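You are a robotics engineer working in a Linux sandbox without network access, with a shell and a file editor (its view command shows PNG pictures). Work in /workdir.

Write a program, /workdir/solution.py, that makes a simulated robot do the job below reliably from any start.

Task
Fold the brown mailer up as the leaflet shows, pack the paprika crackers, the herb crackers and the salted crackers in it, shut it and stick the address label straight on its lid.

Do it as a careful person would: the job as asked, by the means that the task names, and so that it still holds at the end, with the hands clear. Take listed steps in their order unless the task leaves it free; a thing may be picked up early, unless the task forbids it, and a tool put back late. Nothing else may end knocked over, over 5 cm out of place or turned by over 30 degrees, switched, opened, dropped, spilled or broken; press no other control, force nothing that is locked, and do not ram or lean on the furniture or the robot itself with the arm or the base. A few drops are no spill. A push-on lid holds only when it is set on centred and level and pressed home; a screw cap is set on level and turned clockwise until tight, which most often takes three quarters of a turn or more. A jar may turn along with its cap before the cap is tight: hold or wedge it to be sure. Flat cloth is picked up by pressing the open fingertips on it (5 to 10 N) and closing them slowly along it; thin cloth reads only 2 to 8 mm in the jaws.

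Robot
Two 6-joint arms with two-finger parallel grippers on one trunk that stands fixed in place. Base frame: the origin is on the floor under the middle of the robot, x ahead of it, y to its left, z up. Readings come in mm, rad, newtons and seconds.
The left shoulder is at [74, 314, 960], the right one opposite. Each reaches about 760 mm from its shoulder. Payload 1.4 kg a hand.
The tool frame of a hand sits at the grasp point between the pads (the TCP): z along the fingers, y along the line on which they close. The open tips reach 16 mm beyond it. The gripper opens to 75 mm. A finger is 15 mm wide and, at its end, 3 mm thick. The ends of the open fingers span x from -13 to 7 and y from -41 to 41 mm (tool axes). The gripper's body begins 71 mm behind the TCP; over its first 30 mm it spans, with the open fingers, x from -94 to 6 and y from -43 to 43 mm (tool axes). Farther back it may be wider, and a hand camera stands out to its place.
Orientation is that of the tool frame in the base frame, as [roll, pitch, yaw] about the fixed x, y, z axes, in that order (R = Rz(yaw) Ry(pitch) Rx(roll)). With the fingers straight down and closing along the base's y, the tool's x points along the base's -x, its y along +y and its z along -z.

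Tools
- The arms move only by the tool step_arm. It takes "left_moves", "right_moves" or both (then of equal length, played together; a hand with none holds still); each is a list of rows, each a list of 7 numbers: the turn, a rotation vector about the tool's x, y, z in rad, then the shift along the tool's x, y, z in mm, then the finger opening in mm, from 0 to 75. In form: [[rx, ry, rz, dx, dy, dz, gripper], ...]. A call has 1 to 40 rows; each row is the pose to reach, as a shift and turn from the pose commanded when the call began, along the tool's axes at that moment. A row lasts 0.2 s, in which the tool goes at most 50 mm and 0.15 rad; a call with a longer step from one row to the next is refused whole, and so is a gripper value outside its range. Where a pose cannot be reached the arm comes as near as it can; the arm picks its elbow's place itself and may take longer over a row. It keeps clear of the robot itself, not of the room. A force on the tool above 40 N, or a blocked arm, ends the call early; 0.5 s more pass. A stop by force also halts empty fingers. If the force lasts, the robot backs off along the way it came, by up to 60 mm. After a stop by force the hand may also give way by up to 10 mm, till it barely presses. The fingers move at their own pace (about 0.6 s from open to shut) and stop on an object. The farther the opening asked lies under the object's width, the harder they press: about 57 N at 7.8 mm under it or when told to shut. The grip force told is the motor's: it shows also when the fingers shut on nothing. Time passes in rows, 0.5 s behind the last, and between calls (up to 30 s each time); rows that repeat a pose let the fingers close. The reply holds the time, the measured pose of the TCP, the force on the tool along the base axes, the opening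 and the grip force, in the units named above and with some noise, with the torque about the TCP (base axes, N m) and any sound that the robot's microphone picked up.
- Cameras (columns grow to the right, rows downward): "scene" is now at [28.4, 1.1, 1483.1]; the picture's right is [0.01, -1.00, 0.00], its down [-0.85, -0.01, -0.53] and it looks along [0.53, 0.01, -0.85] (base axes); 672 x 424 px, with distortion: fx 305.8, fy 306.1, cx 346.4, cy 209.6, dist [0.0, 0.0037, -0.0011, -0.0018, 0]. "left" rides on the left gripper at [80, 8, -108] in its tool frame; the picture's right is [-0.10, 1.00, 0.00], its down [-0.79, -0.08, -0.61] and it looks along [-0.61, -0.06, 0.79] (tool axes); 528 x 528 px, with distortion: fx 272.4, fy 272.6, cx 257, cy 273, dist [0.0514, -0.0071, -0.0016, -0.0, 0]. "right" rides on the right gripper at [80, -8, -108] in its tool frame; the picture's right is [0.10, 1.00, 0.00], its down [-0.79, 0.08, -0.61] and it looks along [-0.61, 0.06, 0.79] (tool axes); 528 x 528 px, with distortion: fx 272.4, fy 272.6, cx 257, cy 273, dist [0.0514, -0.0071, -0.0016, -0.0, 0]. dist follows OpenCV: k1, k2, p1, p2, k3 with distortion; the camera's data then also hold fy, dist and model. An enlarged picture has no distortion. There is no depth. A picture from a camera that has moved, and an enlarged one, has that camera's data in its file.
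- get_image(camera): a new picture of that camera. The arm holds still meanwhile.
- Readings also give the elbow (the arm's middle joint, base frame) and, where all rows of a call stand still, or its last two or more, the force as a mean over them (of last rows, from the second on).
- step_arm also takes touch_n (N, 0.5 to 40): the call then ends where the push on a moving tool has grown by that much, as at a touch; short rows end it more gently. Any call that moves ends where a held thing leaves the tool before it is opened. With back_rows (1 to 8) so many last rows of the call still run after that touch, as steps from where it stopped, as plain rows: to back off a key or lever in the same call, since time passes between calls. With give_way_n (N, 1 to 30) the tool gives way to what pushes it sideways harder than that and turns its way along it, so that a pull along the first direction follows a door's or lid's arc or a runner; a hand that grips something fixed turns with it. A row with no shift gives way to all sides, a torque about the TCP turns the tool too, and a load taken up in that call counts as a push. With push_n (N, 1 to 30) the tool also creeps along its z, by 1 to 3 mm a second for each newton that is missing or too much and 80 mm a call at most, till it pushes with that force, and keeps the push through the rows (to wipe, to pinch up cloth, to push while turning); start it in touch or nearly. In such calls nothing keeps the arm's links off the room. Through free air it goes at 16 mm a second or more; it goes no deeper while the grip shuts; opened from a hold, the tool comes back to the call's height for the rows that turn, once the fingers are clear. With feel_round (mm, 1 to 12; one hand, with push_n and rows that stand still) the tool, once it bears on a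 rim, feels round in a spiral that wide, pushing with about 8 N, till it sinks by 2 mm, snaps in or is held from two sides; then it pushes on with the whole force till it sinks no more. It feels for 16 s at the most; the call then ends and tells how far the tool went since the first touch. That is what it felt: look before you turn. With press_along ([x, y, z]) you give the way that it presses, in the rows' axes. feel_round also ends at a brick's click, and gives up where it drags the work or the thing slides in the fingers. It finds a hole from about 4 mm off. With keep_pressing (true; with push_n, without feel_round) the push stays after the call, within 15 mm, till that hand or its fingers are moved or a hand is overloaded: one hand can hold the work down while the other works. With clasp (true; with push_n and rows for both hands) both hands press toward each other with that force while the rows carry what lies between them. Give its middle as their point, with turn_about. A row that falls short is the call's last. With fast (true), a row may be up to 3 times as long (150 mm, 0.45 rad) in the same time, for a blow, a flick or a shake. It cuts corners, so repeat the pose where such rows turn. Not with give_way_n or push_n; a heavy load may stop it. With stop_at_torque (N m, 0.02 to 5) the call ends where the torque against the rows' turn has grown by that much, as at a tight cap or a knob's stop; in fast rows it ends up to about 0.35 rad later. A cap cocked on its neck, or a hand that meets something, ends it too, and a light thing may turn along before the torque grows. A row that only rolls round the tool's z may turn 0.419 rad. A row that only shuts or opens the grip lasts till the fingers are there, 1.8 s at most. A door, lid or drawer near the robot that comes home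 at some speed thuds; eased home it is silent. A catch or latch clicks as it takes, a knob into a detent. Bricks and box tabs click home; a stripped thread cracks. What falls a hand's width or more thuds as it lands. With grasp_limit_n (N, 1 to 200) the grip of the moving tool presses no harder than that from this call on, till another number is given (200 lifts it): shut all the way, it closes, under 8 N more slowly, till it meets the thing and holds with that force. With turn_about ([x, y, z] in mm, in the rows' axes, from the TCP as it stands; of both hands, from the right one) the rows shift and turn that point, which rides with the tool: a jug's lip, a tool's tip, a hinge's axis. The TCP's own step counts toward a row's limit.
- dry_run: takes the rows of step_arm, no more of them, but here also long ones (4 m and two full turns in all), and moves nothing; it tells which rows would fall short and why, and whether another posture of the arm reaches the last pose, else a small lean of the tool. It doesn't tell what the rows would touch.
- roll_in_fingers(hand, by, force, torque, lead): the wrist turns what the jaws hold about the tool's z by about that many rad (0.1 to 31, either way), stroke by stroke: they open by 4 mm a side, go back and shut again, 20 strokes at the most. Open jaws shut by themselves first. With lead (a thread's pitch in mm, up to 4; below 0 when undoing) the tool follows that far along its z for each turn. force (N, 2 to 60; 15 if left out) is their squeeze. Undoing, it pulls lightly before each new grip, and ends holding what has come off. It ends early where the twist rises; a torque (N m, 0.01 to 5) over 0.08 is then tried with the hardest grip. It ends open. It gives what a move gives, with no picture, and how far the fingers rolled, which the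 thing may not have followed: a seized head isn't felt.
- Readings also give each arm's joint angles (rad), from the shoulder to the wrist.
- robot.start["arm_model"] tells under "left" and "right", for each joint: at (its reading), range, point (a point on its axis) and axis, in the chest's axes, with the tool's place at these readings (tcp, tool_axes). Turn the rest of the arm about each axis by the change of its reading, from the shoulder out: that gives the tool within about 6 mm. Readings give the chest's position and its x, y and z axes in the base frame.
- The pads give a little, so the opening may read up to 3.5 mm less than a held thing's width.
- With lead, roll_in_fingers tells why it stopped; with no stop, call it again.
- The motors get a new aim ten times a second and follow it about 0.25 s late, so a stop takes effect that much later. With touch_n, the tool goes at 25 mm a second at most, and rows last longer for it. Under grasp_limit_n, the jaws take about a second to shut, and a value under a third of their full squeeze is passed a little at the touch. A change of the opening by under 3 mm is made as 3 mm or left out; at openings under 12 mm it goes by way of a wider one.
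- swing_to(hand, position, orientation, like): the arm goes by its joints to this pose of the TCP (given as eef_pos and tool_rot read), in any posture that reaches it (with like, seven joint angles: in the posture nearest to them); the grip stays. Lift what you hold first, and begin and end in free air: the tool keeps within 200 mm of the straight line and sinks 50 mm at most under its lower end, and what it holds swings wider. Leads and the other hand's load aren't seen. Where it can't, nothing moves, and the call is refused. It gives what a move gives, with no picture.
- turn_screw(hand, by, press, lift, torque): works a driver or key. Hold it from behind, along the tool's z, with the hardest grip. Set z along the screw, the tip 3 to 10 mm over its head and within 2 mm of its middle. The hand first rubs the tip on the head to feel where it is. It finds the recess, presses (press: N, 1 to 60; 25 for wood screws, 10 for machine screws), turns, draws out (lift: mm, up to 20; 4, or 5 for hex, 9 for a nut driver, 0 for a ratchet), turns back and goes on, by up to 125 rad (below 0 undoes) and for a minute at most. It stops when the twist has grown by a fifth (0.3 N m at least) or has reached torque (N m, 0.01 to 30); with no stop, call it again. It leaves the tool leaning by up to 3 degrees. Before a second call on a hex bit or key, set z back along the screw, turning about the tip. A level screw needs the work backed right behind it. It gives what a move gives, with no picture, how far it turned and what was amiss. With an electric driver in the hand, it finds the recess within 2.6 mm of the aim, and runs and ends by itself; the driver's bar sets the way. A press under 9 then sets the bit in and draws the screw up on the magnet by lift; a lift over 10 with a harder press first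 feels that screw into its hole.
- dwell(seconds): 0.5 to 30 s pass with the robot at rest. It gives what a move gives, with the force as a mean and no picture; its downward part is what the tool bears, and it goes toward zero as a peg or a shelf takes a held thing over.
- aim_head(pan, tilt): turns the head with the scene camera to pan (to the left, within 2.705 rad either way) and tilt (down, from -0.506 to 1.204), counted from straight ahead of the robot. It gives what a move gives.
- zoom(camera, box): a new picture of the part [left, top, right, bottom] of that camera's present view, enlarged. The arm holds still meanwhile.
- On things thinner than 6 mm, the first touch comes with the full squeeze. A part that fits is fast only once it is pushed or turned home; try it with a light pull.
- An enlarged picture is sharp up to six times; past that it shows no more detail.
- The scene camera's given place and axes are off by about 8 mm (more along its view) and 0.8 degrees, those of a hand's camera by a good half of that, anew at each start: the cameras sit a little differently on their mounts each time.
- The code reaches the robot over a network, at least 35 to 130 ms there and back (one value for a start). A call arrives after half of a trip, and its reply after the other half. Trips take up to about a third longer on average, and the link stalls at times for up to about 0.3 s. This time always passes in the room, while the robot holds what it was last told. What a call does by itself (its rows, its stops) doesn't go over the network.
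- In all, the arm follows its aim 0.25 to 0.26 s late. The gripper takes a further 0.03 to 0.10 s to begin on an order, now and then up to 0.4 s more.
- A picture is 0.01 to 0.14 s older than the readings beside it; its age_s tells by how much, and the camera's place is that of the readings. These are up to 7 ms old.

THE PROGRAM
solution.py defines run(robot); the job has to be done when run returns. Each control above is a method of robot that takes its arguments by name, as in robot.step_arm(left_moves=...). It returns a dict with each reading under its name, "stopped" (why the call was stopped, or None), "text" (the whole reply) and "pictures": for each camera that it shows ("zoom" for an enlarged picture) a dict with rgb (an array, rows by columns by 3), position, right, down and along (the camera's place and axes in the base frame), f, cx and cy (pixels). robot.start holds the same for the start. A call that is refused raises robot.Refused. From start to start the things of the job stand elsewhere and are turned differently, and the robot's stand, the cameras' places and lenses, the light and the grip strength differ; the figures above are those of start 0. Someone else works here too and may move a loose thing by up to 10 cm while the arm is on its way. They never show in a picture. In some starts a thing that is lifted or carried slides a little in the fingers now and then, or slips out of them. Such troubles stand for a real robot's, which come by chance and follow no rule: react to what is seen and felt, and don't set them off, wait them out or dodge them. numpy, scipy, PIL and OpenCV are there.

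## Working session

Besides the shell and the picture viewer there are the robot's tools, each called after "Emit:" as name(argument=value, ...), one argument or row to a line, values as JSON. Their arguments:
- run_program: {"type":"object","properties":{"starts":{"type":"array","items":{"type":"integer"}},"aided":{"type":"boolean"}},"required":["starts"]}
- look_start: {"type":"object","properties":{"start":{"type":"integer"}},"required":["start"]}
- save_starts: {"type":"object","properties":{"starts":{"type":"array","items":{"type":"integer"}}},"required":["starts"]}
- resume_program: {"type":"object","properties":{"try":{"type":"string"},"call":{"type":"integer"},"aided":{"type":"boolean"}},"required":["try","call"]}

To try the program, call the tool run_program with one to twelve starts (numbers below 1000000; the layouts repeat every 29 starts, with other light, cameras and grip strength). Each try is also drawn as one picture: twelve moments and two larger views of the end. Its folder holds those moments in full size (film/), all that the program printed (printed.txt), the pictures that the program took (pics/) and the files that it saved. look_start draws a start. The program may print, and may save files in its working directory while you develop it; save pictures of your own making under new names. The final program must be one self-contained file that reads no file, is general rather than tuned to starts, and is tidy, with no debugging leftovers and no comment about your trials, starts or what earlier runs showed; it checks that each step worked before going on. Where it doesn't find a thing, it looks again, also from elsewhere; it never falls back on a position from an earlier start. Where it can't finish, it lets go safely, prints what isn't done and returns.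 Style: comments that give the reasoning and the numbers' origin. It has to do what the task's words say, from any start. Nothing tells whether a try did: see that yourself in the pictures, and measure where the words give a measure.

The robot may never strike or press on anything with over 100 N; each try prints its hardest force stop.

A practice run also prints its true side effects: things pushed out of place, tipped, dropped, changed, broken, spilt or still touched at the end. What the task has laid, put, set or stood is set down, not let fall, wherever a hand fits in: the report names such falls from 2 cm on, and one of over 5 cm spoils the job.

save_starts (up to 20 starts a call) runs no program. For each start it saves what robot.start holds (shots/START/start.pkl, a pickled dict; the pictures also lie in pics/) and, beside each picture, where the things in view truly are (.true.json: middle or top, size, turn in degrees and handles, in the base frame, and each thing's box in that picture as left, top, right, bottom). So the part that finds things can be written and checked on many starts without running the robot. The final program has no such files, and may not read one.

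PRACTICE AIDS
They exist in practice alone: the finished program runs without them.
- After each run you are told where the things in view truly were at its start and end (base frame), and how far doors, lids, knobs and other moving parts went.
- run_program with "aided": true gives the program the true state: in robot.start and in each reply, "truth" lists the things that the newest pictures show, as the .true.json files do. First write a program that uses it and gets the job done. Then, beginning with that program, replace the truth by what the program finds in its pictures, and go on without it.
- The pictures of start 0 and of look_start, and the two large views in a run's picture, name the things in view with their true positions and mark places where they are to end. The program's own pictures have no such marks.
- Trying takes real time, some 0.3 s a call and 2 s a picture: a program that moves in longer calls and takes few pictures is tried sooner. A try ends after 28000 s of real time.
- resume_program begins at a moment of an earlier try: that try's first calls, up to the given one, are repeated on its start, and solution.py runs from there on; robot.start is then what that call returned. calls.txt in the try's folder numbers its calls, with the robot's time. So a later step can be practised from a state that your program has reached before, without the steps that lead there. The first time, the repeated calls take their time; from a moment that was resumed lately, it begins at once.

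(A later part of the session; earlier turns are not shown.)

```bash
cd /workdir; cat src/b.py src/plan.py
```

```text
import pickle
from PIL import Image
LOG=open('log.txt','w')
def log(*a): print(*a,file=LOG,flush=True)
PLAY=np.radians([0.16,0.7,0.43,0.24,0.33,0.27]); KP=np.array([80,80,80,10,10,10.])
def at(P=None,R=None,g=None,F=(0,0,0),M=(0,0,0)): return (P,R,g,np.r_[F,M].astype(float))
class Arm:
    def __init__(a,name,off): a.name=name; a.s=SIDE[name]; a.off=np.array(off); a.g=75
    def sync(a,q): a.qc=q.copy(); a.qd=q.copy(); a.sg=np.zeros(6); a.W=np.zeros(6)
class Bot:
    """waypoints are at(tip, R, grip, force, moment) in the mailer frame (origin on the table)"""
    def __init__(b,robot,off,M):
        b.r=robot; b.last=robot.start; b.M=M; b.n=0; b.rec=[]; b.edge=285; b.truth=[]; b.ang={}
        b.arm={h:Arm(h,off[h]) for h in off}
        for h,a in b.arm.items(): a.sync(b.q(h)); a.g=b.last[h+'_grip_width']
    def q(b,h):
        R=Rotation.from_euler('xyz',b.last[h+'_tool_rot']).as_matrix(); return ik(SIDE[h],b.last[h+'_eef_pos']+16*R[:,2],R)[0]
    def true(b,h,q):
        P,R,_,_=fk(SIDE[h],q+b.arm[h].off); C,Rm=b.M; return Rm.T@(P-C),Rm.T@R
    def pose(b,h): return b.true(h,b.q(h))
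    def aim(b,h): return b.true(h,b.arm[h].qd)
    def solve(b,h,P,R):
        C,Rm=b.M; q,sl=ik(SIDE[h],C+Rm@P,Rm@R)
        if sl<0.01: raise RuntimeError(f'unreachable {h} {P} {np.degrees(q)}')
        return q-b.arm[h].off
    def path(b,h,way,v,w):
        a=b.arm[h]; P,R=b.aim(h); out=[]; g,q,sg,W,qc=a.g,a.qd,a.sg,a.W,a.qc
        for P1,R1,g1,W1 in way:
            P1=P if P1 is None else np.asarray(P1,float); R1=R if R1 is None else R1; g=g if g1 is None else g1
            rv=logr(R.T@R1); n=max(1,int(np.ceil(max(np.linalg.norm(P1-P)/v,np.linalg.norm(rv)/w,np.linalg.norm((W1-W)[:3])/5))))
            for k in range(1,n+1):
                q1=b.solve(h,P+(P1-P)*k/n,R@rodr(rv*k/n)); sg=np.clip(sg+(q1-q)/np.radians(0.08),-1,1); q=q1; Wk=W+(W1-W)*k/n
                p,r,pts,axs=fk(a.s,q); tau=np.cross(axs,p-pts)@(b.M[1]@Wk[:3])/1000+axs@(b.M[1]@Wk[3:])
                c=q+PLAY*sg+tau/KP; out+=[(x,g,q,sg,Wk) for x in b.split(a,qc,c)]; qc=c
            P,R,W=P1,R1,W1
        return out
    def split(b,a,q0,q1):
        for m in range(1,80):
            qs=np.linspace(q0,q1,m+1); P,R,_,_=fk(a.s,qs); P=P-16*R[...,2]
            if np.linalg.norm(np.diff(P,axis=0),axis=1).max()<48 and np.linalg.norm(logr(np.swapaxes(R[:-1],1,2)@R[1:]),axis=1).max()<.145 and np.abs(q1-q0).max()/m<.25: return list(qs[1:])
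    def swing(b,tag='',**to):
        ps={}
        for h,(P,R,g,_) in to.items():
            a=b.arm[h]; q=b.solve(h,np.asarray(P,float),R); sg=np.sign(q-a.qd)
            ps[h]=[(x,a.g if g is None else g,x-PLAY*sg,sg,np.zeros(6)) for x in b.split(a,a.qc,q+PLAY*sg)]
        return b.play(ps,tag)
    def resync(b,h):
        a=b.arm[h]; P,R,_,_=fk(a.s,a.qd)
        b.last=b.r.swing_to(hand=h,position=(P-16*R[:,2]).tolist(),orientation=Rotation.from_matrix(R).as_euler('xyz').tolist(),like=to_robot(a.s,a.qd).tolist()); b.n+=1; a.sync(a.qd); b.save()
    def go(b,left=None,right=None,v=35,w=0.11,tag='',**kw):
        return b.play({h:b.path(h,wy,v,w) for h,wy in (('left',left),('right',right)) if wy},tag,**kw)
    def check(b,ps,n):
        B={h:body(a.s,np.array([p[2] for p in ps[h]] if h in ps else [a.qd]*n)+a.off,a.g) for h,a in b.arm.items()}; o=[]
        (C1,r1),(C2,r2)=B.values(); d=(np.linalg.norm(C1[:,:,None]-C2[:,None],axis=-1)-r1[:,None]-r2).min((1,2))
        if d.min()<12: o.append('ARMS %.0f@%d/%d'%(d.min(),d.argmin(),n))
        for h in ps:
            C,r=B[h]; d=boxgap(C,r,[0,0,500],[162,400,360]).min(1)
            if d.min()<5: o.append('BODY %.0f@%d/%d'%(d.min(),d.argmin(),n))
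            far=np.minimum(np.linalg.norm(C-C[:,:1],axis=-1),np.linalg.norm(C-C[:,len(FINGER),None],axis=-1))>30; d=np.where(far,boxgap(C,r,[b.edge+400,0,700],[400,900,43]),99).min(1)
            if d.min()<2: o.append('TABLE %.0f@%d/%d'%(d.min(),d.argmin(),n))
            for k,(c,Rk,half) in b.things.items():
                d=boxgap((C-c)@Rk,r,0,half).min(1)
                if d.min()<8: o.append('THING %s %.0f@%d/%d'%(k,d.min(),d.argmin(),n))
            if getattr(b,'fake',0):
                P,R,_,_=fk(SIDE[h],np.array([p[2] for p in ps[h]])+b.arm[h].off); T=fold(b.ang)
                for k in PANELS:
                    pts=(CLOUD[k]@T[k][0].T+T[k][1])@b.M[1].T+b.M[0]; d=np.array([handgap(p,r,x[1],pts) for p,r,x in zip(P,R,ps[h])])
                    if d.min()<6: o.append('NEAR %s:%s %.0f@%d'%(h[0],k,d.min(),d.argmin()))
        return o
    def play(b,ps,tag='',**kw):
        n=max(len(p) for p in ps.values())
        for h in ps: ps[h]+=[ps[h][-1]]*(n-len(ps[h]))
        warn=b.check(ps,n)
        for i in range(0,n,40):
            args={}
            for h,p in ps.items():
                a=b.arm[h]; P,R,_,_=fk(a.s,np.array([a.qc]+[x[0] for x in p[i:i+40]])); P=P-16*R[...,2]
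                args[h+'_moves']=np.c_[logr(R[0].T@R[1:]),(P[1:]-P[0])@R[0],[x[1] for x in p[i:i+40]]].tolist()
            b.last=b.r.step_arm(**args,**kw); b.n+=1
            for h,p in ps.items(): a=b.arm[h]; a.qc,a.g,a.qd,a.sg,a.W=p[i:i+40][-1]
            short=[h for h in ps if any(k.startswith(h+' hand out of reach') for k in b.last)]
            if b.last['stopped'] or short:
                for h in (b.arm if b.last['stopped'] else short): b.arm[h].sync(b.q(h)); b.arm[h].stale=True
                break
        b.save()
        extra=[l[:150] for l in b.last['text'].split('\n') if l and not l.startswith(('left_','right_','time','chest','head','stops so','left joints','right joints','truth'))]
        I=lambda v: ','.join('%d'%x for x in np.round(v)); o=[]
        for h in ps:
            P,R=b.pose(h); q,r=b.true(h,ps[h][-1][2]); o+=[h[0].upper(),'e'+I(P-q),'F'+I(b.M[1].T@b.last[h+'_ft_force']),'g%.1f'%b.last[h+'_grip_width']]
        c=b.note(b.last)
        if tag or extra or warn: log(b.n,tag,*o,'|',*c,*extra,*warn)
        return b.last
    def note(b,r,show=True):
        b.truth=r.get('truth') or b.truth; o=[]; b.shown=getattr(b,'shown',{})
        for t in r.get('truth',[]):
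            if 'now' in t: k=''.join(w[0] for w in t['name'].split()[2:]); b.ang[k]=t['now']; v=np.array([t['now']]); tol=2.5
            elif t['name']=='brown mailer': k='box'; v=np.r_[b.M[1].T@(np.array(t['centre'])-b.M[0]),t['yaw']+90,t['tilt']]; tol=2.5
            else: continue
            if show and np.abs(v-b.shown.get(k,0)).max()>tol: b.shown[k]=v; o.append(k+'='+','.join('%d'%x for x in np.round(v)))
        return sorted(o)
    def save(b):
        b.rec.append((b.n,pickle.dumps(dict(arm={h:a.__dict__ for h,a in b.arm.items()},M=b.M,ang=getattr(b,'ang',{})))))
        pickle.dump(b.rec,open('rec.pkl','wb'))
    def resume(b,run,n):
        b.rec=[r for r in pickle.load(open(f'/workdir/runs/{run}/rec.pkl','rb')) if r[0]<=n]; d=pickle.loads(b.rec[-1][1])
        for h in b.arm: b.arm[h].__dict__.update(d['arm'][h])
        b.M=d['M']; b.ang=d['ang']; b.n=n; log(*b.note(b.r.start))
    def place(b,x,y,yaw): b.M=(np.array([x,y,740.]),rot(Z,yaw))
    def rebase(b):
        t=[t for t in b.truth if t['name']=='brown mailer']
        if t: b.place(*t[0]['centre'][:2],t[0]['yaw']+90); log(b.n,'rebase',b.M[0][:2],t[0]['yaw']+90)
        b.save()
    def look(b,tag='',cam='scene',c=(30,0,40),half=200):
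        if cam=='scene':
            u=b.scene.proj(b.M[0]+b.M[1]@np.array(c,float)); k=half*0.36
            r=b.r.zoom(camera='scene',box=[float(x) for x in (u[0]-k,u[1]-k*.63,u[0]+k,u[1]+k*.63)])
        else: r=b.r.get_image(camera=cam)
        b.n+=1; (tag!='obs') and Image.fromarray(list(r['pictures'].values())[0]['rgb']).save(f'v{b.n:03d}_{tag}.png'); b.note(r,False); b.save()
def bot5(robot):
    o={'left':[0.04,0.8,-0.9,2.54,2.48,-0.27],'right':[-0.68,-1.21,1.89,-2.36,-2.12,-1.33]}
    b=Bot(robot,{h:np.radians(o[h])*[-s,1,1,1,s,-s] for h,s in SIDE.items()},(np.array([450,-120,740.]),rot(Z,0)))
    b.scene=View(pickle.load(open('/workdir/shots/5/start.pkl','rb'))['pictures']['scene'])
    b.things=dict(tray=(np.array([419,238,752.]),rot(Z,2),np.array([85,130,12])),feeder=(np.array([485,-450,777.]),rot(Z,0),np.array([70,75,45])),label=(np.array([442,-450,815.]),rot(Z,0),np.array([40,30,3])),leaflet=(np.array([860,-120,840.]),rot(Z,0),np.array([60,150,100]))); b.edge=280
    return b
def wallax(e,th):
    t=np.radians(th); return np.array([e*56.5,0,1.4]),np.array([e*np.cos(t),0,np.sin(t)]),np.array([-e*np.sin(t),0,np.cos(t)])
def earpose(e,th,be,psi,var,s=1,h=24,a=18,back=0,side=0):
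    o,r,n=wallax(e,th); be,p=np.radians([be,psi]); E=np.cos(be)*Y*s+np.sin(be)*n; m=-np.sin(be)*Y*s+np.cos(be)*n
    z=-(np.cos(p)*E+np.sin(p)*r); x=var*(np.cos(p)*r-np.sin(p)*E)
    return o+s*94.8*Y+h*r+a*E-back*z+side*m, np.stack([x,np.cross(z,x),z],-1)
def wallpose(e,th,y,lean,h=28,back=0,side=0,var=1):
    o,r,n=wallax(e,th); p=np.radians(lean); z=-(np.cos(p)*r+np.sin(p)*Y)
    return o+y*Y+h*r-back*z+side*n, frame(z,var*n)
def ori(az,tilt,spin): return rot(Z,az)@rot(Y,tilt)@rot(Z,spin-az)@DOWN
def moved(w,R,o=0*Z,t=0): return (o+R@(w[0]-o)+t,R@w[1],*w[2:])
def other(h): return 'left' if h=='right' else 'right'
G=np.array([(a,t,sp) for t in (0,20,35,45,55) for a in (range(-180,180,20) if t else [0]) for sp in range(-180,180,20)],float)
RG=ori(*G.T)
NF=len(FINGER); KEY=np.r_[0,5,10,20,23,NF+np.array([0,5,10,20,23]),2*NF:2*NF+len(PALM)+9]
def roomgap(b,s,q,g,table=True):
    B,r=body(s,q,g); tips=np.minimum(np.linalg.norm(B-B[...,:1,:],axis=-1),np.linalg.norm(B-B[...,NF,None,:],axis=-1))<35
    c=np.minimum(np.where(tips|(not table),99,boxgap(B,r,[b.edge+400,0,700],[400,900,43])),boxgap(B,r,[0,0,500],[162,400,360]))
    for C,R,half in b.things.values(): c=np.minimum(c,boxgap((B-C)@R,r,0,half))
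    return c.min(-1),B,r
def armgap(b,h,B,r,w=None):
    o=b.arm[other(h)]; C,rc=body(o.s,(o.qd+o.off) if w is None else w,o.g)
    return (np.linalg.norm(B[...,KEY,None,:]-C[...,None,KEY,:],axis=-1)-r[KEY,None]-rc[KEY]).min((-1,-2))-10
def gap(b,h,q,g,pts):
    s=SIDE[h]; c,B,r=roomgap(b,s,q,g); P,R,_,_=fk(s,q); pts=pts@b.M[1].T+b.M[0]; d=np.linalg.norm(B[...,-9:,None,:]-pts[::5],axis=-1).min(-1)-r[-9:]
    return np.min([c,armgap(b,h,B,r),handgap(P,R,g,pts),d.min(-1)],0)
def reach(b,h,P,R): return ik(SIDE[h],P@b.M[1].T+b.M[0],b.M[1]@R)
def route(b,h,stations,Rs=RG,names=G,pref=0,want=12):
    turn=np.degrees(np.arccos(np.clip((Rs.reshape(-1,9)@Rs.reshape(-1,9).T-1)/2,-1,1))); turn=(turn**2/100+turn/10).astype(np.float32); cl=[]
    for P,g,pts in stations:
        q,sl=reach(b,h,np.broadcast_to(P(Rs) if callable(P) else P,(len(Rs),3)),Rs); ok=sl>.12; c=np.full(len(Rs),-50.); c[ok]=gap(b,h,q[ok],g,pts); cl.append(c)
    cost=[np.maximum(0,want-c)**2+pref for c in cl]; tot=cost[0]; back=[]
    for c in cost[1:]: t=tot[:,None]+turn; back.append(t.argmin(0)); tot=t.min(0)+c
    i=[tot.argmin()]
    for k in back[::-1]: i.append(k[i[-1]])
    i=i[::-1]; log('route',int(tot.min()),*['/'.join('%d'%x for x in names[j])+':%d'%c[j] for j,c in zip(i,cl)])
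    return Rs[i]
def parkq(s): return ik(s,np.array([270,s*330,1010.]),rot(Y,-15)@DOWN)[0]
def move(b,h,w=None,tag=''):
    a=b.arm[h]; s=a.s; q0=a.qd+a.off; q1=parkq(s) if w is None else b.solve(h,np.asarray(w[0],float),w[1])+a.off; g=a.g if w is None or w[2] is None else w[2]
    N=[q0,q1,parkq(s)]
    for q in (q0,q1):
        P,R,_,_=fk(s,q); k,sl=ik(s,P+np.array([50*Z,-60*R[:,2],120*Z-30*R[:,2],60*Z+70*s*Y,90*Z-70*X,200*Z-60*X]),R); N+=list(k[sl>.05])
    N=np.array(N); i,j=np.triu_indices(len(N),1); t=np.linspace(0,1,14)[:,None]; Q=N[i,None]*(1-t)+N[j,None]*t
    L=np.linalg.norm(np.diff(fk(s,Q)[0],axis=1),axis=-1).sum(1)+60*np.abs(N[i]-N[j]).max(1); pts=cloud(b.ang)
    c=np.array([gap(b,h,x,max(g,a.g),pts) for x in Q]); D=np.zeros((len(N),len(N))); D[i,j]=20+L*(1+(np.maximum(0,25-c)**2).mean(1)/15+50*(c[:,1:-1].min(1)<3))
    pre=dijkstra(D,directed=False,indices=1,return_predecessors=True)[1]; k=0; rows=[]; qc=a.qc; q=a.qd; worst=99
    while k!=1:
        worst=min(worst,c[(i==min(k,pre[k]))&(j==max(k,pre[k]))][0,1:-1].min())
        k=pre[k]; sg=np.sign(N[k]-a.off-q); q=N[k]-a.off; rows+=[(x,a.g if pre[k]!=1 and k!=1 else g,x-PLAY*sg,sg,np.zeros(6)) for x in b.split(a,qc,q+PLAY*sg)]; qc=q+PLAY*sg
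    if worst<8: log('MOVE',h,tag,'gap %.0f'%worst)
    b.play({h:rows},tag)
    if getattr(a,'stale',False): b.resync(h); a.stale=False
def best_place(b,poses,ang,yaws,xs=range(320,441,20),dys=(-60,-40,-20,0,20,40,60),want=20,pairs=()):
    C=np.array([(x,b.M[0][1]+dy,a) for x in xs for dy in dys for a in yaws],float); O=np.c_[C[:,:2],0*C[:,0]+740]; Rz=rot(Z,C[:,2]); K={'way':np.linalg.norm(O-b.M[0],axis=1)*.05+.3*np.abs(C[:,2]-np.mean(yaws))}
    Qs=[]
    for k,(h,(P,R,g,_)) in enumerate(poses):
        q,sl=ik(SIDE[h],O+Rz@P,Rz@R); c,B,r=roomgap(b,SIDE[h],q,g,False); K['gap%d'%k]=np.maximum(0,want-c)**2*.3; K['ik%d'%k]=np.maximum(0,.3-sl)**2*3000+1e3*(sl<.05); Qs.append(B[:,KEY])
    for i,j in pairs: K['arms%d%d'%(i,j)]=np.maximum(0,25-(np.linalg.norm(Qs[i][:,:,None]-Qs[j][:,None],axis=-1)-r[KEY,None]-r[KEY]).min((1,2)))**2*.3
    pts=O[:,None]+cloud(ang)[::2]@np.swapaxes(Rz,1,2)
    for n,(c,R,half) in b.things.items(): K[n]=np.maximum(0,15-boxgap((pts-c)@R,0,0,half).min(1))**2*3
    front=O[:,0]-56.5*np.abs(Rz[:,0,0])-98*np.abs(Rz[:,0,1]); K['edge']=np.maximum(0,b.edge+5-front)**2
    k=sum(K.values()).argmin(); log('place',C[k],*['%s=%d'%(n,v[k]) for n,v in K.items() if v[k]>3]); return C[k]
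def observe(b,**hint):
    b.look('obs'); b.rebase()
```

```bash
cd /workdir; sed -n 1,150p src/st.py
```

```text
def both(f): return {h:f(s) for h,s in SIDE.items()}
def push_out(b,to):
    R=rot(Y,-12)@DOWN; P=lambda s,x,z: np.array([x,s*188,z])
    for h,s in SIDE.items(): move(b,h,at(P(s,70,50),R,0))
    b.go(**both(lambda s:[at(P(s,70,12))]))
    b.go(**both(lambda s:[at(P(s,70,1)),at(F=[0,0,-2]),at(P(s,60,1),F=[-1.5,0,-2])]),v=3,tag='touch')
    b.place(*to)
    b.go(**both(lambda s:[at(P(s,60,1),R,F=[-1.5,0,-2])]*2),v=12,tag='push')
    b.go(**both(lambda s:[at(P(s,68,15)),at(P(s,75,60))]))
def press(P,F): return [at(P)]+[at(P,F=[0,0,-f]) for f in np.arange(2,F+1,2.5)]
def holdpose(h,th=85,g=0,y=45,lean=30,hh=30,F=(0,0,0),M=(0,0,0),**k):
    s=SIDE[h]; return at(*wallpose(-1,th,s*y,s*lean,h=hh,var=s,**k),g,F,M)
def front_wall(b,yR=-38,t=17):
    RL=rot(X,-40)@rot(Z,-90)@DOWN; H=np.array([14,45,3.])
    R=rot(Y,-t)@rot(X,28)@rot(Z,90)@DOWN; m=R[:,1]*np.sign(R[0,1]); dn=rot(Y,-t)@-Z
    def B(th,f=0.,gap=0):
        o,r,n=wallax(-1,th); return at(o+57.5*r-1.4*n+yR*Y+dn*24+m*(37.5-gap),R,75,n*3.5*min(th/12,1)-f*r)
    def A(th,load=1):
        o,r,n=wallax(-1,th); return at(o+40*r-1.4*n+yR*Y+m*37.5,R,75,load*4.5*n)
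    L=lambda f: at(F=[-f,0,-15])
    move(b,'left',at(H+Z*50,RL,50)); move(b,'right',at(B(0,0,12)[0]-dn*55,R,75))
    b.go(left=[at(H+Z*10)],right=[B(0,0,12)],v=15)
    b.go(left=press(H,15),v=3,tag='hold')
    b.go(right=[B(0),B(0,2),B(0,4),B(0,6),B(0,7)],left=[L(f) for f in (0,0,0,0,1,2,3)],v=4,tag='press')
    b.go(right=[B(th,f) for th,f in ((4,7),(8,7),(14,6.5))],v=4,tag='lift')
    b.go(right=[B(th,f) for th,f in ((22,5.5),(30,4.5))],v=4,tag='lift')
    b.go(right=[B(th,f) for th,f in ((45,2.5),(60,1))],left=[L(2)],v=5,tag='lift')
    b.go(right=[A(th) for th in (75,90,105,120,135)],v=8,tag='crease')
    b.go(right=[A(th,0) for th in (120,105,90,78)],left=[L(0)],tag='back')
    b.go(right=[holdpose('right',82,g) for g in (30,0,0,0,0,0)],v=10,tag='shut')
    b.go(left=[at(H),at(H+[0,30,60])],v=15); b.ang['fw']=82
def carry(b,h,to):
    P,R=b.aim(h); b.place(*to); b.go(**{h:[at(P,R)]},v=15,w=.05,tag='carried')
def take_wall(b,h,**k):
    move(b,h,holdpose(h,80,36,back=50,**k)); b.go(**{h:[holdpose(h,80,36,**k)]+[holdpose(h,82,0,**k)]*5+[holdpose(h,85,**k)]},v=12,tag='take wall'); b.ang['fw']=85
def bear(b,h,F=10): b.go(**{h:[at(F=[0,0,-f]) for f in np.arange(2.5,F+1,2.5)]},tag='bear')
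def let_go(b,h,back=50,g=30):
    P,R=b.aim(h); b.go(**{h:[at(P,R)]*2+[at(P,R,g)]*3+[at(P-back*R[:,2])]},v=20)
def crank_plan(b,e,psi,ths,var=-1,h=26,a=18):
    BE=np.arange(-40,61,5.); L=np.array([0,8,16,24.]); cost=[]
    for th in ths:
        PR=[earpose(e,th,be,psi,var,h=h,a=a) for be in BE]; P=np.array([p for p,_ in PR])[:,None]+L[:,None]*Z; R=np.array([r for _,r in PR])[:,None]
        q,sl=reach(b,'left',P,R); cost.append(np.abs(BE)[:,None]+L*(1 if th<115 else 10)+30*np.maximum(0,8-roomgap(b,1,q,3)[0])+3000*np.maximum(0,.1-sl))
    S=np.array([(x,y) for x in BE for y in L]); T=((S[:,None]-S)**2).sum(-1)*.1; tot=cost[0].ravel(); back=[]
    for c in cost[1:]: t=tot[:,None]+T; back.append(t.argmin(0)); tot=t.min(0)+c.ravel()
    i=[tot.argmin()]
    for k in back[::-1]: i.append(k[i[-1]])
    log('plan',tot.min(),S[i[::-1]].T.tolist())
    return S[i[::-1]]
def back_wall(b,psi=30,roll=14,top=132):
    o=wallax(-1,0)[0]; piv=np.array([0,-222,0.]); up=lambda w,k: moved(w,rot(X,roll*k),piv)
    ep=lambda k,th,g,be=5,**kw: up(moved(at(*earpose(1,th,be,psi,-1,h=30,a=20,**kw),g),rot(Y,5*k),o),k)
    poses=[('right',up(holdpose('right',75),1)),('left',ep(1,0,56,back=60)),('right',holdpose('right')),('left',ep(0,45,0,15)),('left',moved(ep(0,90,0,0),np.eye(3),t=15*Z)),('left',moved(ep(0,top,0,-8),np.eye(3),t=10*Z))]
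    carry(b,'right',best_place(b,poses,dict(fw=80),range(0,41,5),pairs=[(0,1),(2,3)]))
    H=at(*b.aim('right')); observe(b)
    H=at(*b.aim('right')); b.go(right=[up(moved(H,rot(Y,-7),o),1)],tag='roll')
    move(b,'left',ep(1,0,56,back=60)); b.go(left=[ep(1,0,56)],v=12,tag='fork'); b.look('fork',cam='left')
    b.go(left=[ep(1,0,0)]*5,tag='shut')
    b.go(left=[ep(k,45-45*k,0,10-5*k) for k in (.75,.5,.25,0)],right=[up(H,k) for k in (.75,.5,.25,0)],tag='down'); b.ang['bw']=45
    let_go(b,'right'); move(b,'right')
    ths=np.r_[np.arange(45,top-5,10.),top]; S=crank_plan(b,1,psi,ths,h=30,a=20)
    def w(th,g=0,m=0.2,**k):
        be,lift=[np.interp(th,ths,S[:,i]) for i in (0,1)]; P,R=earpose(1,th,be,psi,-1,h=30,a=20,**k)
        return at(P+Z*lift,R,g,[0,0,-1.5*(lift<4)],[0,-m,0])
    b.go(left=[w(t) for t in ths[1:]],tag='crank'); b.look('top')
    b.go(left=[w(t,m=0) for t in np.linspace(top,75,6)[1:]],tag='back'); let_go(b,'left',70,26); b.ang['bw']=70
    move(b,'left'); observe(b)
def flap_in(b,h,name,r,a,top=155):
    s=SIDE[h]; flat=('base',)+tuple(n+k for n in 'lr' if b.ang.get(n+'ow',0)<10 for k in ('ow','wt','iw')); ang=dict(b.ang)
    def tip(be,off=5):
        R,t=fold({**ang,name:be})[name]; p=R@[r,s*a,-off]+t; p[2]=max(p[2],15); return p
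    def pts(be):
        A={**ang,name:be}; R,t=fold(A)[name]; return np.vstack([cloud(A,skip=(name,)+flat),(CLOUD[name]+[0,0,10])@R.T+t])
    BE=[0,25,50,75,100,120,140,top,130,100]
    st=[(tip(0,26)+[0,s*40,40],0,pts(0)),(tip(0,24),0,pts(0))]+[(tip(be),0,pts(be)) for be in BE]+[(tip(85,18),0,pts(80)),(tip(85,18)+[0,s*30,30],0,pts(80))]
    W=[at(x[0],R,0) for x,R in zip(st,route(b,h,st))]
    move(b,h,W[0]); b.go(**{h:W[1:2]},v=12); b.go(**{h:W[2:10]},v=12,tag='top'); b.go(**{h:W[10:]},v=20,tag='away'); b.ang[name]=80
def arc(s,c,r,a,off=3,x=0):
    a=np.radians(a); return np.array([x,s*(c[0]+r*np.cos(a)+off*np.sin(a)),c[1]+r*np.sin(a)-off*np.cos(a)])
def ears(b,h,extra=()):
    s=SIDE[h]; o=other(h); take_wall(b,o)
    poses=[(o,holdpose(o))]+[(h,at([x,s*y,z],ori(s*az,t,s*sp),0)) for x,y,z,az,t,sp in ((80,173,60,80,40,10),(75,133,20,80,45,10),(35,70,25,135,55,25),(-70,133,20,120,55,-80),(-30,65,20,85,55,-90))]
    carry(b,o,best_place(b,poses+list(extra),b.ang,range(-30,31,10),pairs=[(0,3),(0,5)])); bear(b,o)
    for e in (1,-1): observe(b); flap_in(b,h,h[0]+'fb'[e>0]+'e',e*74.5,133)
def under(s,y,z): return at([0,s*y,z],rot(X,-s*48)@rot(Y,-15)@DOWN,0)
def lift_flap(b,h,roll=11,piv=110,back=True):
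    s=SIDE[h]; o=other(h); H=at(*b.aim(o)); A=lambda a,off=5: at(arc(s,(98.2,1.4),102,a,off))
    move(b,h,under(s,255,95)); b.go(**{o:[moved(H,rot(X,s*roll),np.array([0,-s*piv,0]))]},tag='roll')
    b.go(**{h:[under(s,242,45),under(s,232,9),under(s,198,9)]},v=15,tag='under')
    b.go(**{h:[A(a) for a in (15,25,35)],o:[H,at(F=[0,0,-3]),at(F=[0,0,-6])]},v=20,tag='35')
    b.go(**{h:[A(a) for a in (45,60,75,90,98)]},v=15,tag='90')
    if b.ang[h[0]+'ow']<80 and not getattr(b,'fake',0): raise RuntimeError('flap')
    b.go(**{h:[A(a) for a in (85,70,55,45)]+[under(s,225,80)]},v=25,tag='back'); b.ang[h[0]+'ow']=40
def barpose(s,th,f=0,up=0):
    o,r,n=wallax(1,th); p=o+45*r+45*n; return at([0,s*74,p[2]+up],rot(X,-s*48)@rot(Z,-s*90)@DOWN,np.clip(2*p[0]-5,0,75),[0,0,-f])
def bars(b,h,F=10):
    s=SIDE[h]; move(b,h,barpose(s,55,0,45)); b.go(**{h:[barpose(s,55,0,8)]})
    b.go(**{h:[barpose(s,th,f) for th,f in ((55,0),(60,1),(65,2),(70,2.5),(75,3),(80,3.5),(85,4),(90,5),(92,F),(92,F))]},v=3,tag='bars'); b.look('bars')
def lidpose(h,th,g=0,F=(0,0,0),back=0):
    s=SIDE[h]; P,R=wallpose(1,th,s*72,s*62,h=105,var=s); R=rot(Y,-max(0,78-th))@R; return at(P-back*R[:,2],R,g,F)
def take_lid(b,h):
    th=b.ang['bw']; move(b,h,lidpose(h,th,70,back=90)); b.go(**{h:[lidpose(h,th,70)]},v=20); b.go(**{h:[lidpose(h,th,0)]*5},tag='lid')
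    w=lidpose(h,th); o=wallax(1,max(th,78)); o=w[0]-105*o[1]; o[1]=0
    b.go(**{h:[moved(at(*w[:3],[0,0,-f]),rot(Y,-k*(91-max(th,78))),o,wallax(1,0)[0]-o) for k,f in ((.3,2),(.6,4),(1,6),(1,8))]},v=5,tag='upright'); b.ang['bw']=90
def die(s,p,tilt,g=56,F=(0,0,0),lean=30):
    R=rot(X,-s*tilt)@rot(Y,-lean)@DOWN; return at(p+R[:,1]*s*g/2-5*X,R,g,F)
def roll_over(b,h):
    s=SIDE[h]; P=lambda y,z: np.array([0,s*y,z]); A=lambda a,tilt,g,off=3: die(s,arc(s,(98.2,1.4),102,a,off),tilt,g,lean=15+15*min(a,90)/90)
    a0=b.ang[h[0]+'ow']; move(b,h,die(s,P(245,70),48,0,lean=15)); b.go(**{h:[die(s,P(230,30),48,0,lean=15),A(a0-10,48,0)]},v=20)
    b.go(**{h:[A(a,t,g) for a,t,g in ((35,45,0),(50,40,0),(62,35,14),(70,35,28),(78,35,42),(86,35,56),(92,35,56))]},v=15,tag='90')
    B=lambda a,tilt: die(s,arc(s,(96,60),45,90+a),tilt,F=-2.5*P(np.cos(np.radians(a)),np.sin(np.radians(a))))
    b.go(**{h:[B(a,35-a*.25) for a in (15,30,45,60)]},v=10,tag='60')
    b.go(**{h:[B(a,35-a*.25) for a in (75,90,100)]},v=8,tag='flat'); b.look('flat',cam=h)
    K=lambda y,z,tilt,out=102: die(s,P(y,z),tilt,(out-y)/np.cos(np.radians(tilt)),(0,0,-2))
    b.go(**{h:[K(54,46,8,106),K(59,36,5,104),K(65,26,2)]},v=5,tag='down'); b.look('down',cam=h)
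    b.go(**{h:[K(y,z,0) for y,z in ((69,22),(73,19),(77,16),(81,14),(85,13))]},v=5,tag='close'); b.look('close',cam=h)
    b.go(**{h:[at(P(95,13)-5*X,g=11)]*5},tag='11'); b.look('11',cam=h)
    b.go(**{h:[at(P(95,13)-5*X,g=0)]*8},tag='squeeze'); b.look('squeeze',cam=h)
def first_side(b):
    ears(b,'right'); let_go(b,'left'); move(b,'left'); move(b,'right'); observe(b)
    ears(b,'left',[('left',under(1,240,50)),('left',under(1,200,14)),('right',lidpose('right',62)),('left',die(1,np.array([0,65,30]),0,37))])
    lift_flap(b,'left'); b.go(right=[holdpose('right',90)]); let_go(b,'right'); observe(b)
    take_lid(b,'right'); observe(b); roll_over(b,'left')
def two(s,A,B,z,F=(0,0,0)):
    m=np.array([1,s,1.]); A,B=np.array(A)*m,np.array(B)*m; y=unit(B-A); z=np.array(z)*m; R=frame(z-y*(y@z),s*y); g=min(75,np.linalg.norm(B-A))
    return at(A+y*g/2,R,g,np.array(F)*m)
def twist_over(b,h):
    s=SIDE[h]; P=lambda y,z: np.array([0,s*y,z]); A=lambda a,tilt,g,off=3: die(s,arc(s,(98.2,1.4),102,a,off),tilt,g,lean=15+15*min(a,90)/90)
    a0=b.ang[h[0]+'ow']; move(b,h,die(s,P(245,70),48,0,lean=15)); b.go(**{h:[die(s,P(230,30),48,0,lean=15),A(a0-10,48,0)]},v=20)
    b.go(**{h:[moved(A(a,t,g),np.eye(3),t=-X*min(28,a-30)) for a,t,g in ((35,45,0),(50,40,0),(62,35,14),(70,35,28),(78,35,42),(86,35,56),(92,35,56))]},v=15,tag='90')
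    def T(a,x,B,z,fx=0): return two(s,arc(1,(96,60),45,90+a,x=x),B,z,[fx,-2.5*np.cos(np.radians(a)),-2.5*np.sin(np.radians(a))])
    b.go(**{h:[T(15,-35,(-70,142,72),(.5,-.5,-.7)),T(30,-35,(-95,110,72),(.5,-.4,-.7)),T(50,-35,(-103,84,68),(.4,-.3,-.8)),T(75,-35,(-103,72,46),(.4,-.25,-.8))]},v=10,tag='60')
    b.go(**{h:[T(75,-18,(-52,78,46),(.5,-.25,-.8),2.5)]},v=5,tag='push')
    b.go(**{h:[T(88,-18,(-52,78,43),(.5,-.2,-.8),2.5),T(100,-18,(-52,78,40),(.5,-.1,-.9),2.5)]},v=8,tag='flat')
    b.go(**{h:[T(100,-22,(-72,84,42),(.5,-.1,-.9)),T(100,-22,(-68,108,42),(.5,-.1,-.9)),T(100,-18,(-36,121,42),(.5,-.15,-.85)),T(100,-5,(-5,110,45),(.5,-.15,-.85))]},v=12,tag='round')
    K=lambda y,z,tilt,out=102: die(s,P(y,z),tilt,(out-y)/np.cos(np.radians(tilt)),(0,0,-2))
    b.go(**{h:[K(54,46,8,106),K(59,36,5,104),K(65,26,2)]},v=5,tag='down')
    b.go(**{h:[K(y,z,0) for y,z in ((69,22),(73,20),(77,19))]},v=5,tag='close')
def show(b,h):
    f=b.last[h+'_finger_force']; b.look('obs',cam=h); log('   ',*[b.ang[k] for k in ('fw','bw',h[0]+'ow',h[0]+'wt',h[0]+'iw')],'N',f)
def sidepose(s,z=28,g=0,F=(0,0,0),lean=25,tilt=0): return at([-8,s*95,z],rot(X,-s*tilt)@rot(Y,-lean)@DOWN,g,F)
def anchor(b,h):
    s=SIDE[h]; move(b,h,sidepose(s,85,40)); b.go(**{h:[sidepose(s,g=40)]+[sidepose(s)]*5},v=15,tag='anchor')
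def roll2(b,h):
    s=SIDE[h]; P=lambda y,z: np.array([0,s*y,z]); A=lambda a,tilt,g,off=3: die(s,arc(s,(98.2,1.4),102,a,off),tilt,g,lean=15+15*min(a,90)/90)
    a0=b.ang[h[0]+'ow']; move(b,h,die(s,P(245,70),48,0,lean=15)); b.go(**{h:[die(s,P(230,30),48,0,lean=15),A(a0-10,48,0)]},v=20)
    b.go(**{h:[A(a,t,g) for a,t,g in ((45,42,0),(62,35,14),(70,35,28),(78,35,42),(86,35,56),(92,35,56))]},v=15,tag='90')
    B=lambda a,tilt: die(s,arc(s,(96,60),45,90+a),tilt,F=-2.5*P(np.cos(np.radians(a)),np.sin(np.radians(a))))
    b.go(**{h:[B(a,35-a*.25) for a in (15,30,45,60,75,90,100)]},v=10,tag='flat')
    K=lambda y,z,tilt,out=102: die(s,P(y,z),tilt,(out-y)/np.cos(np.radians(tilt)),(0,0,-2))
```

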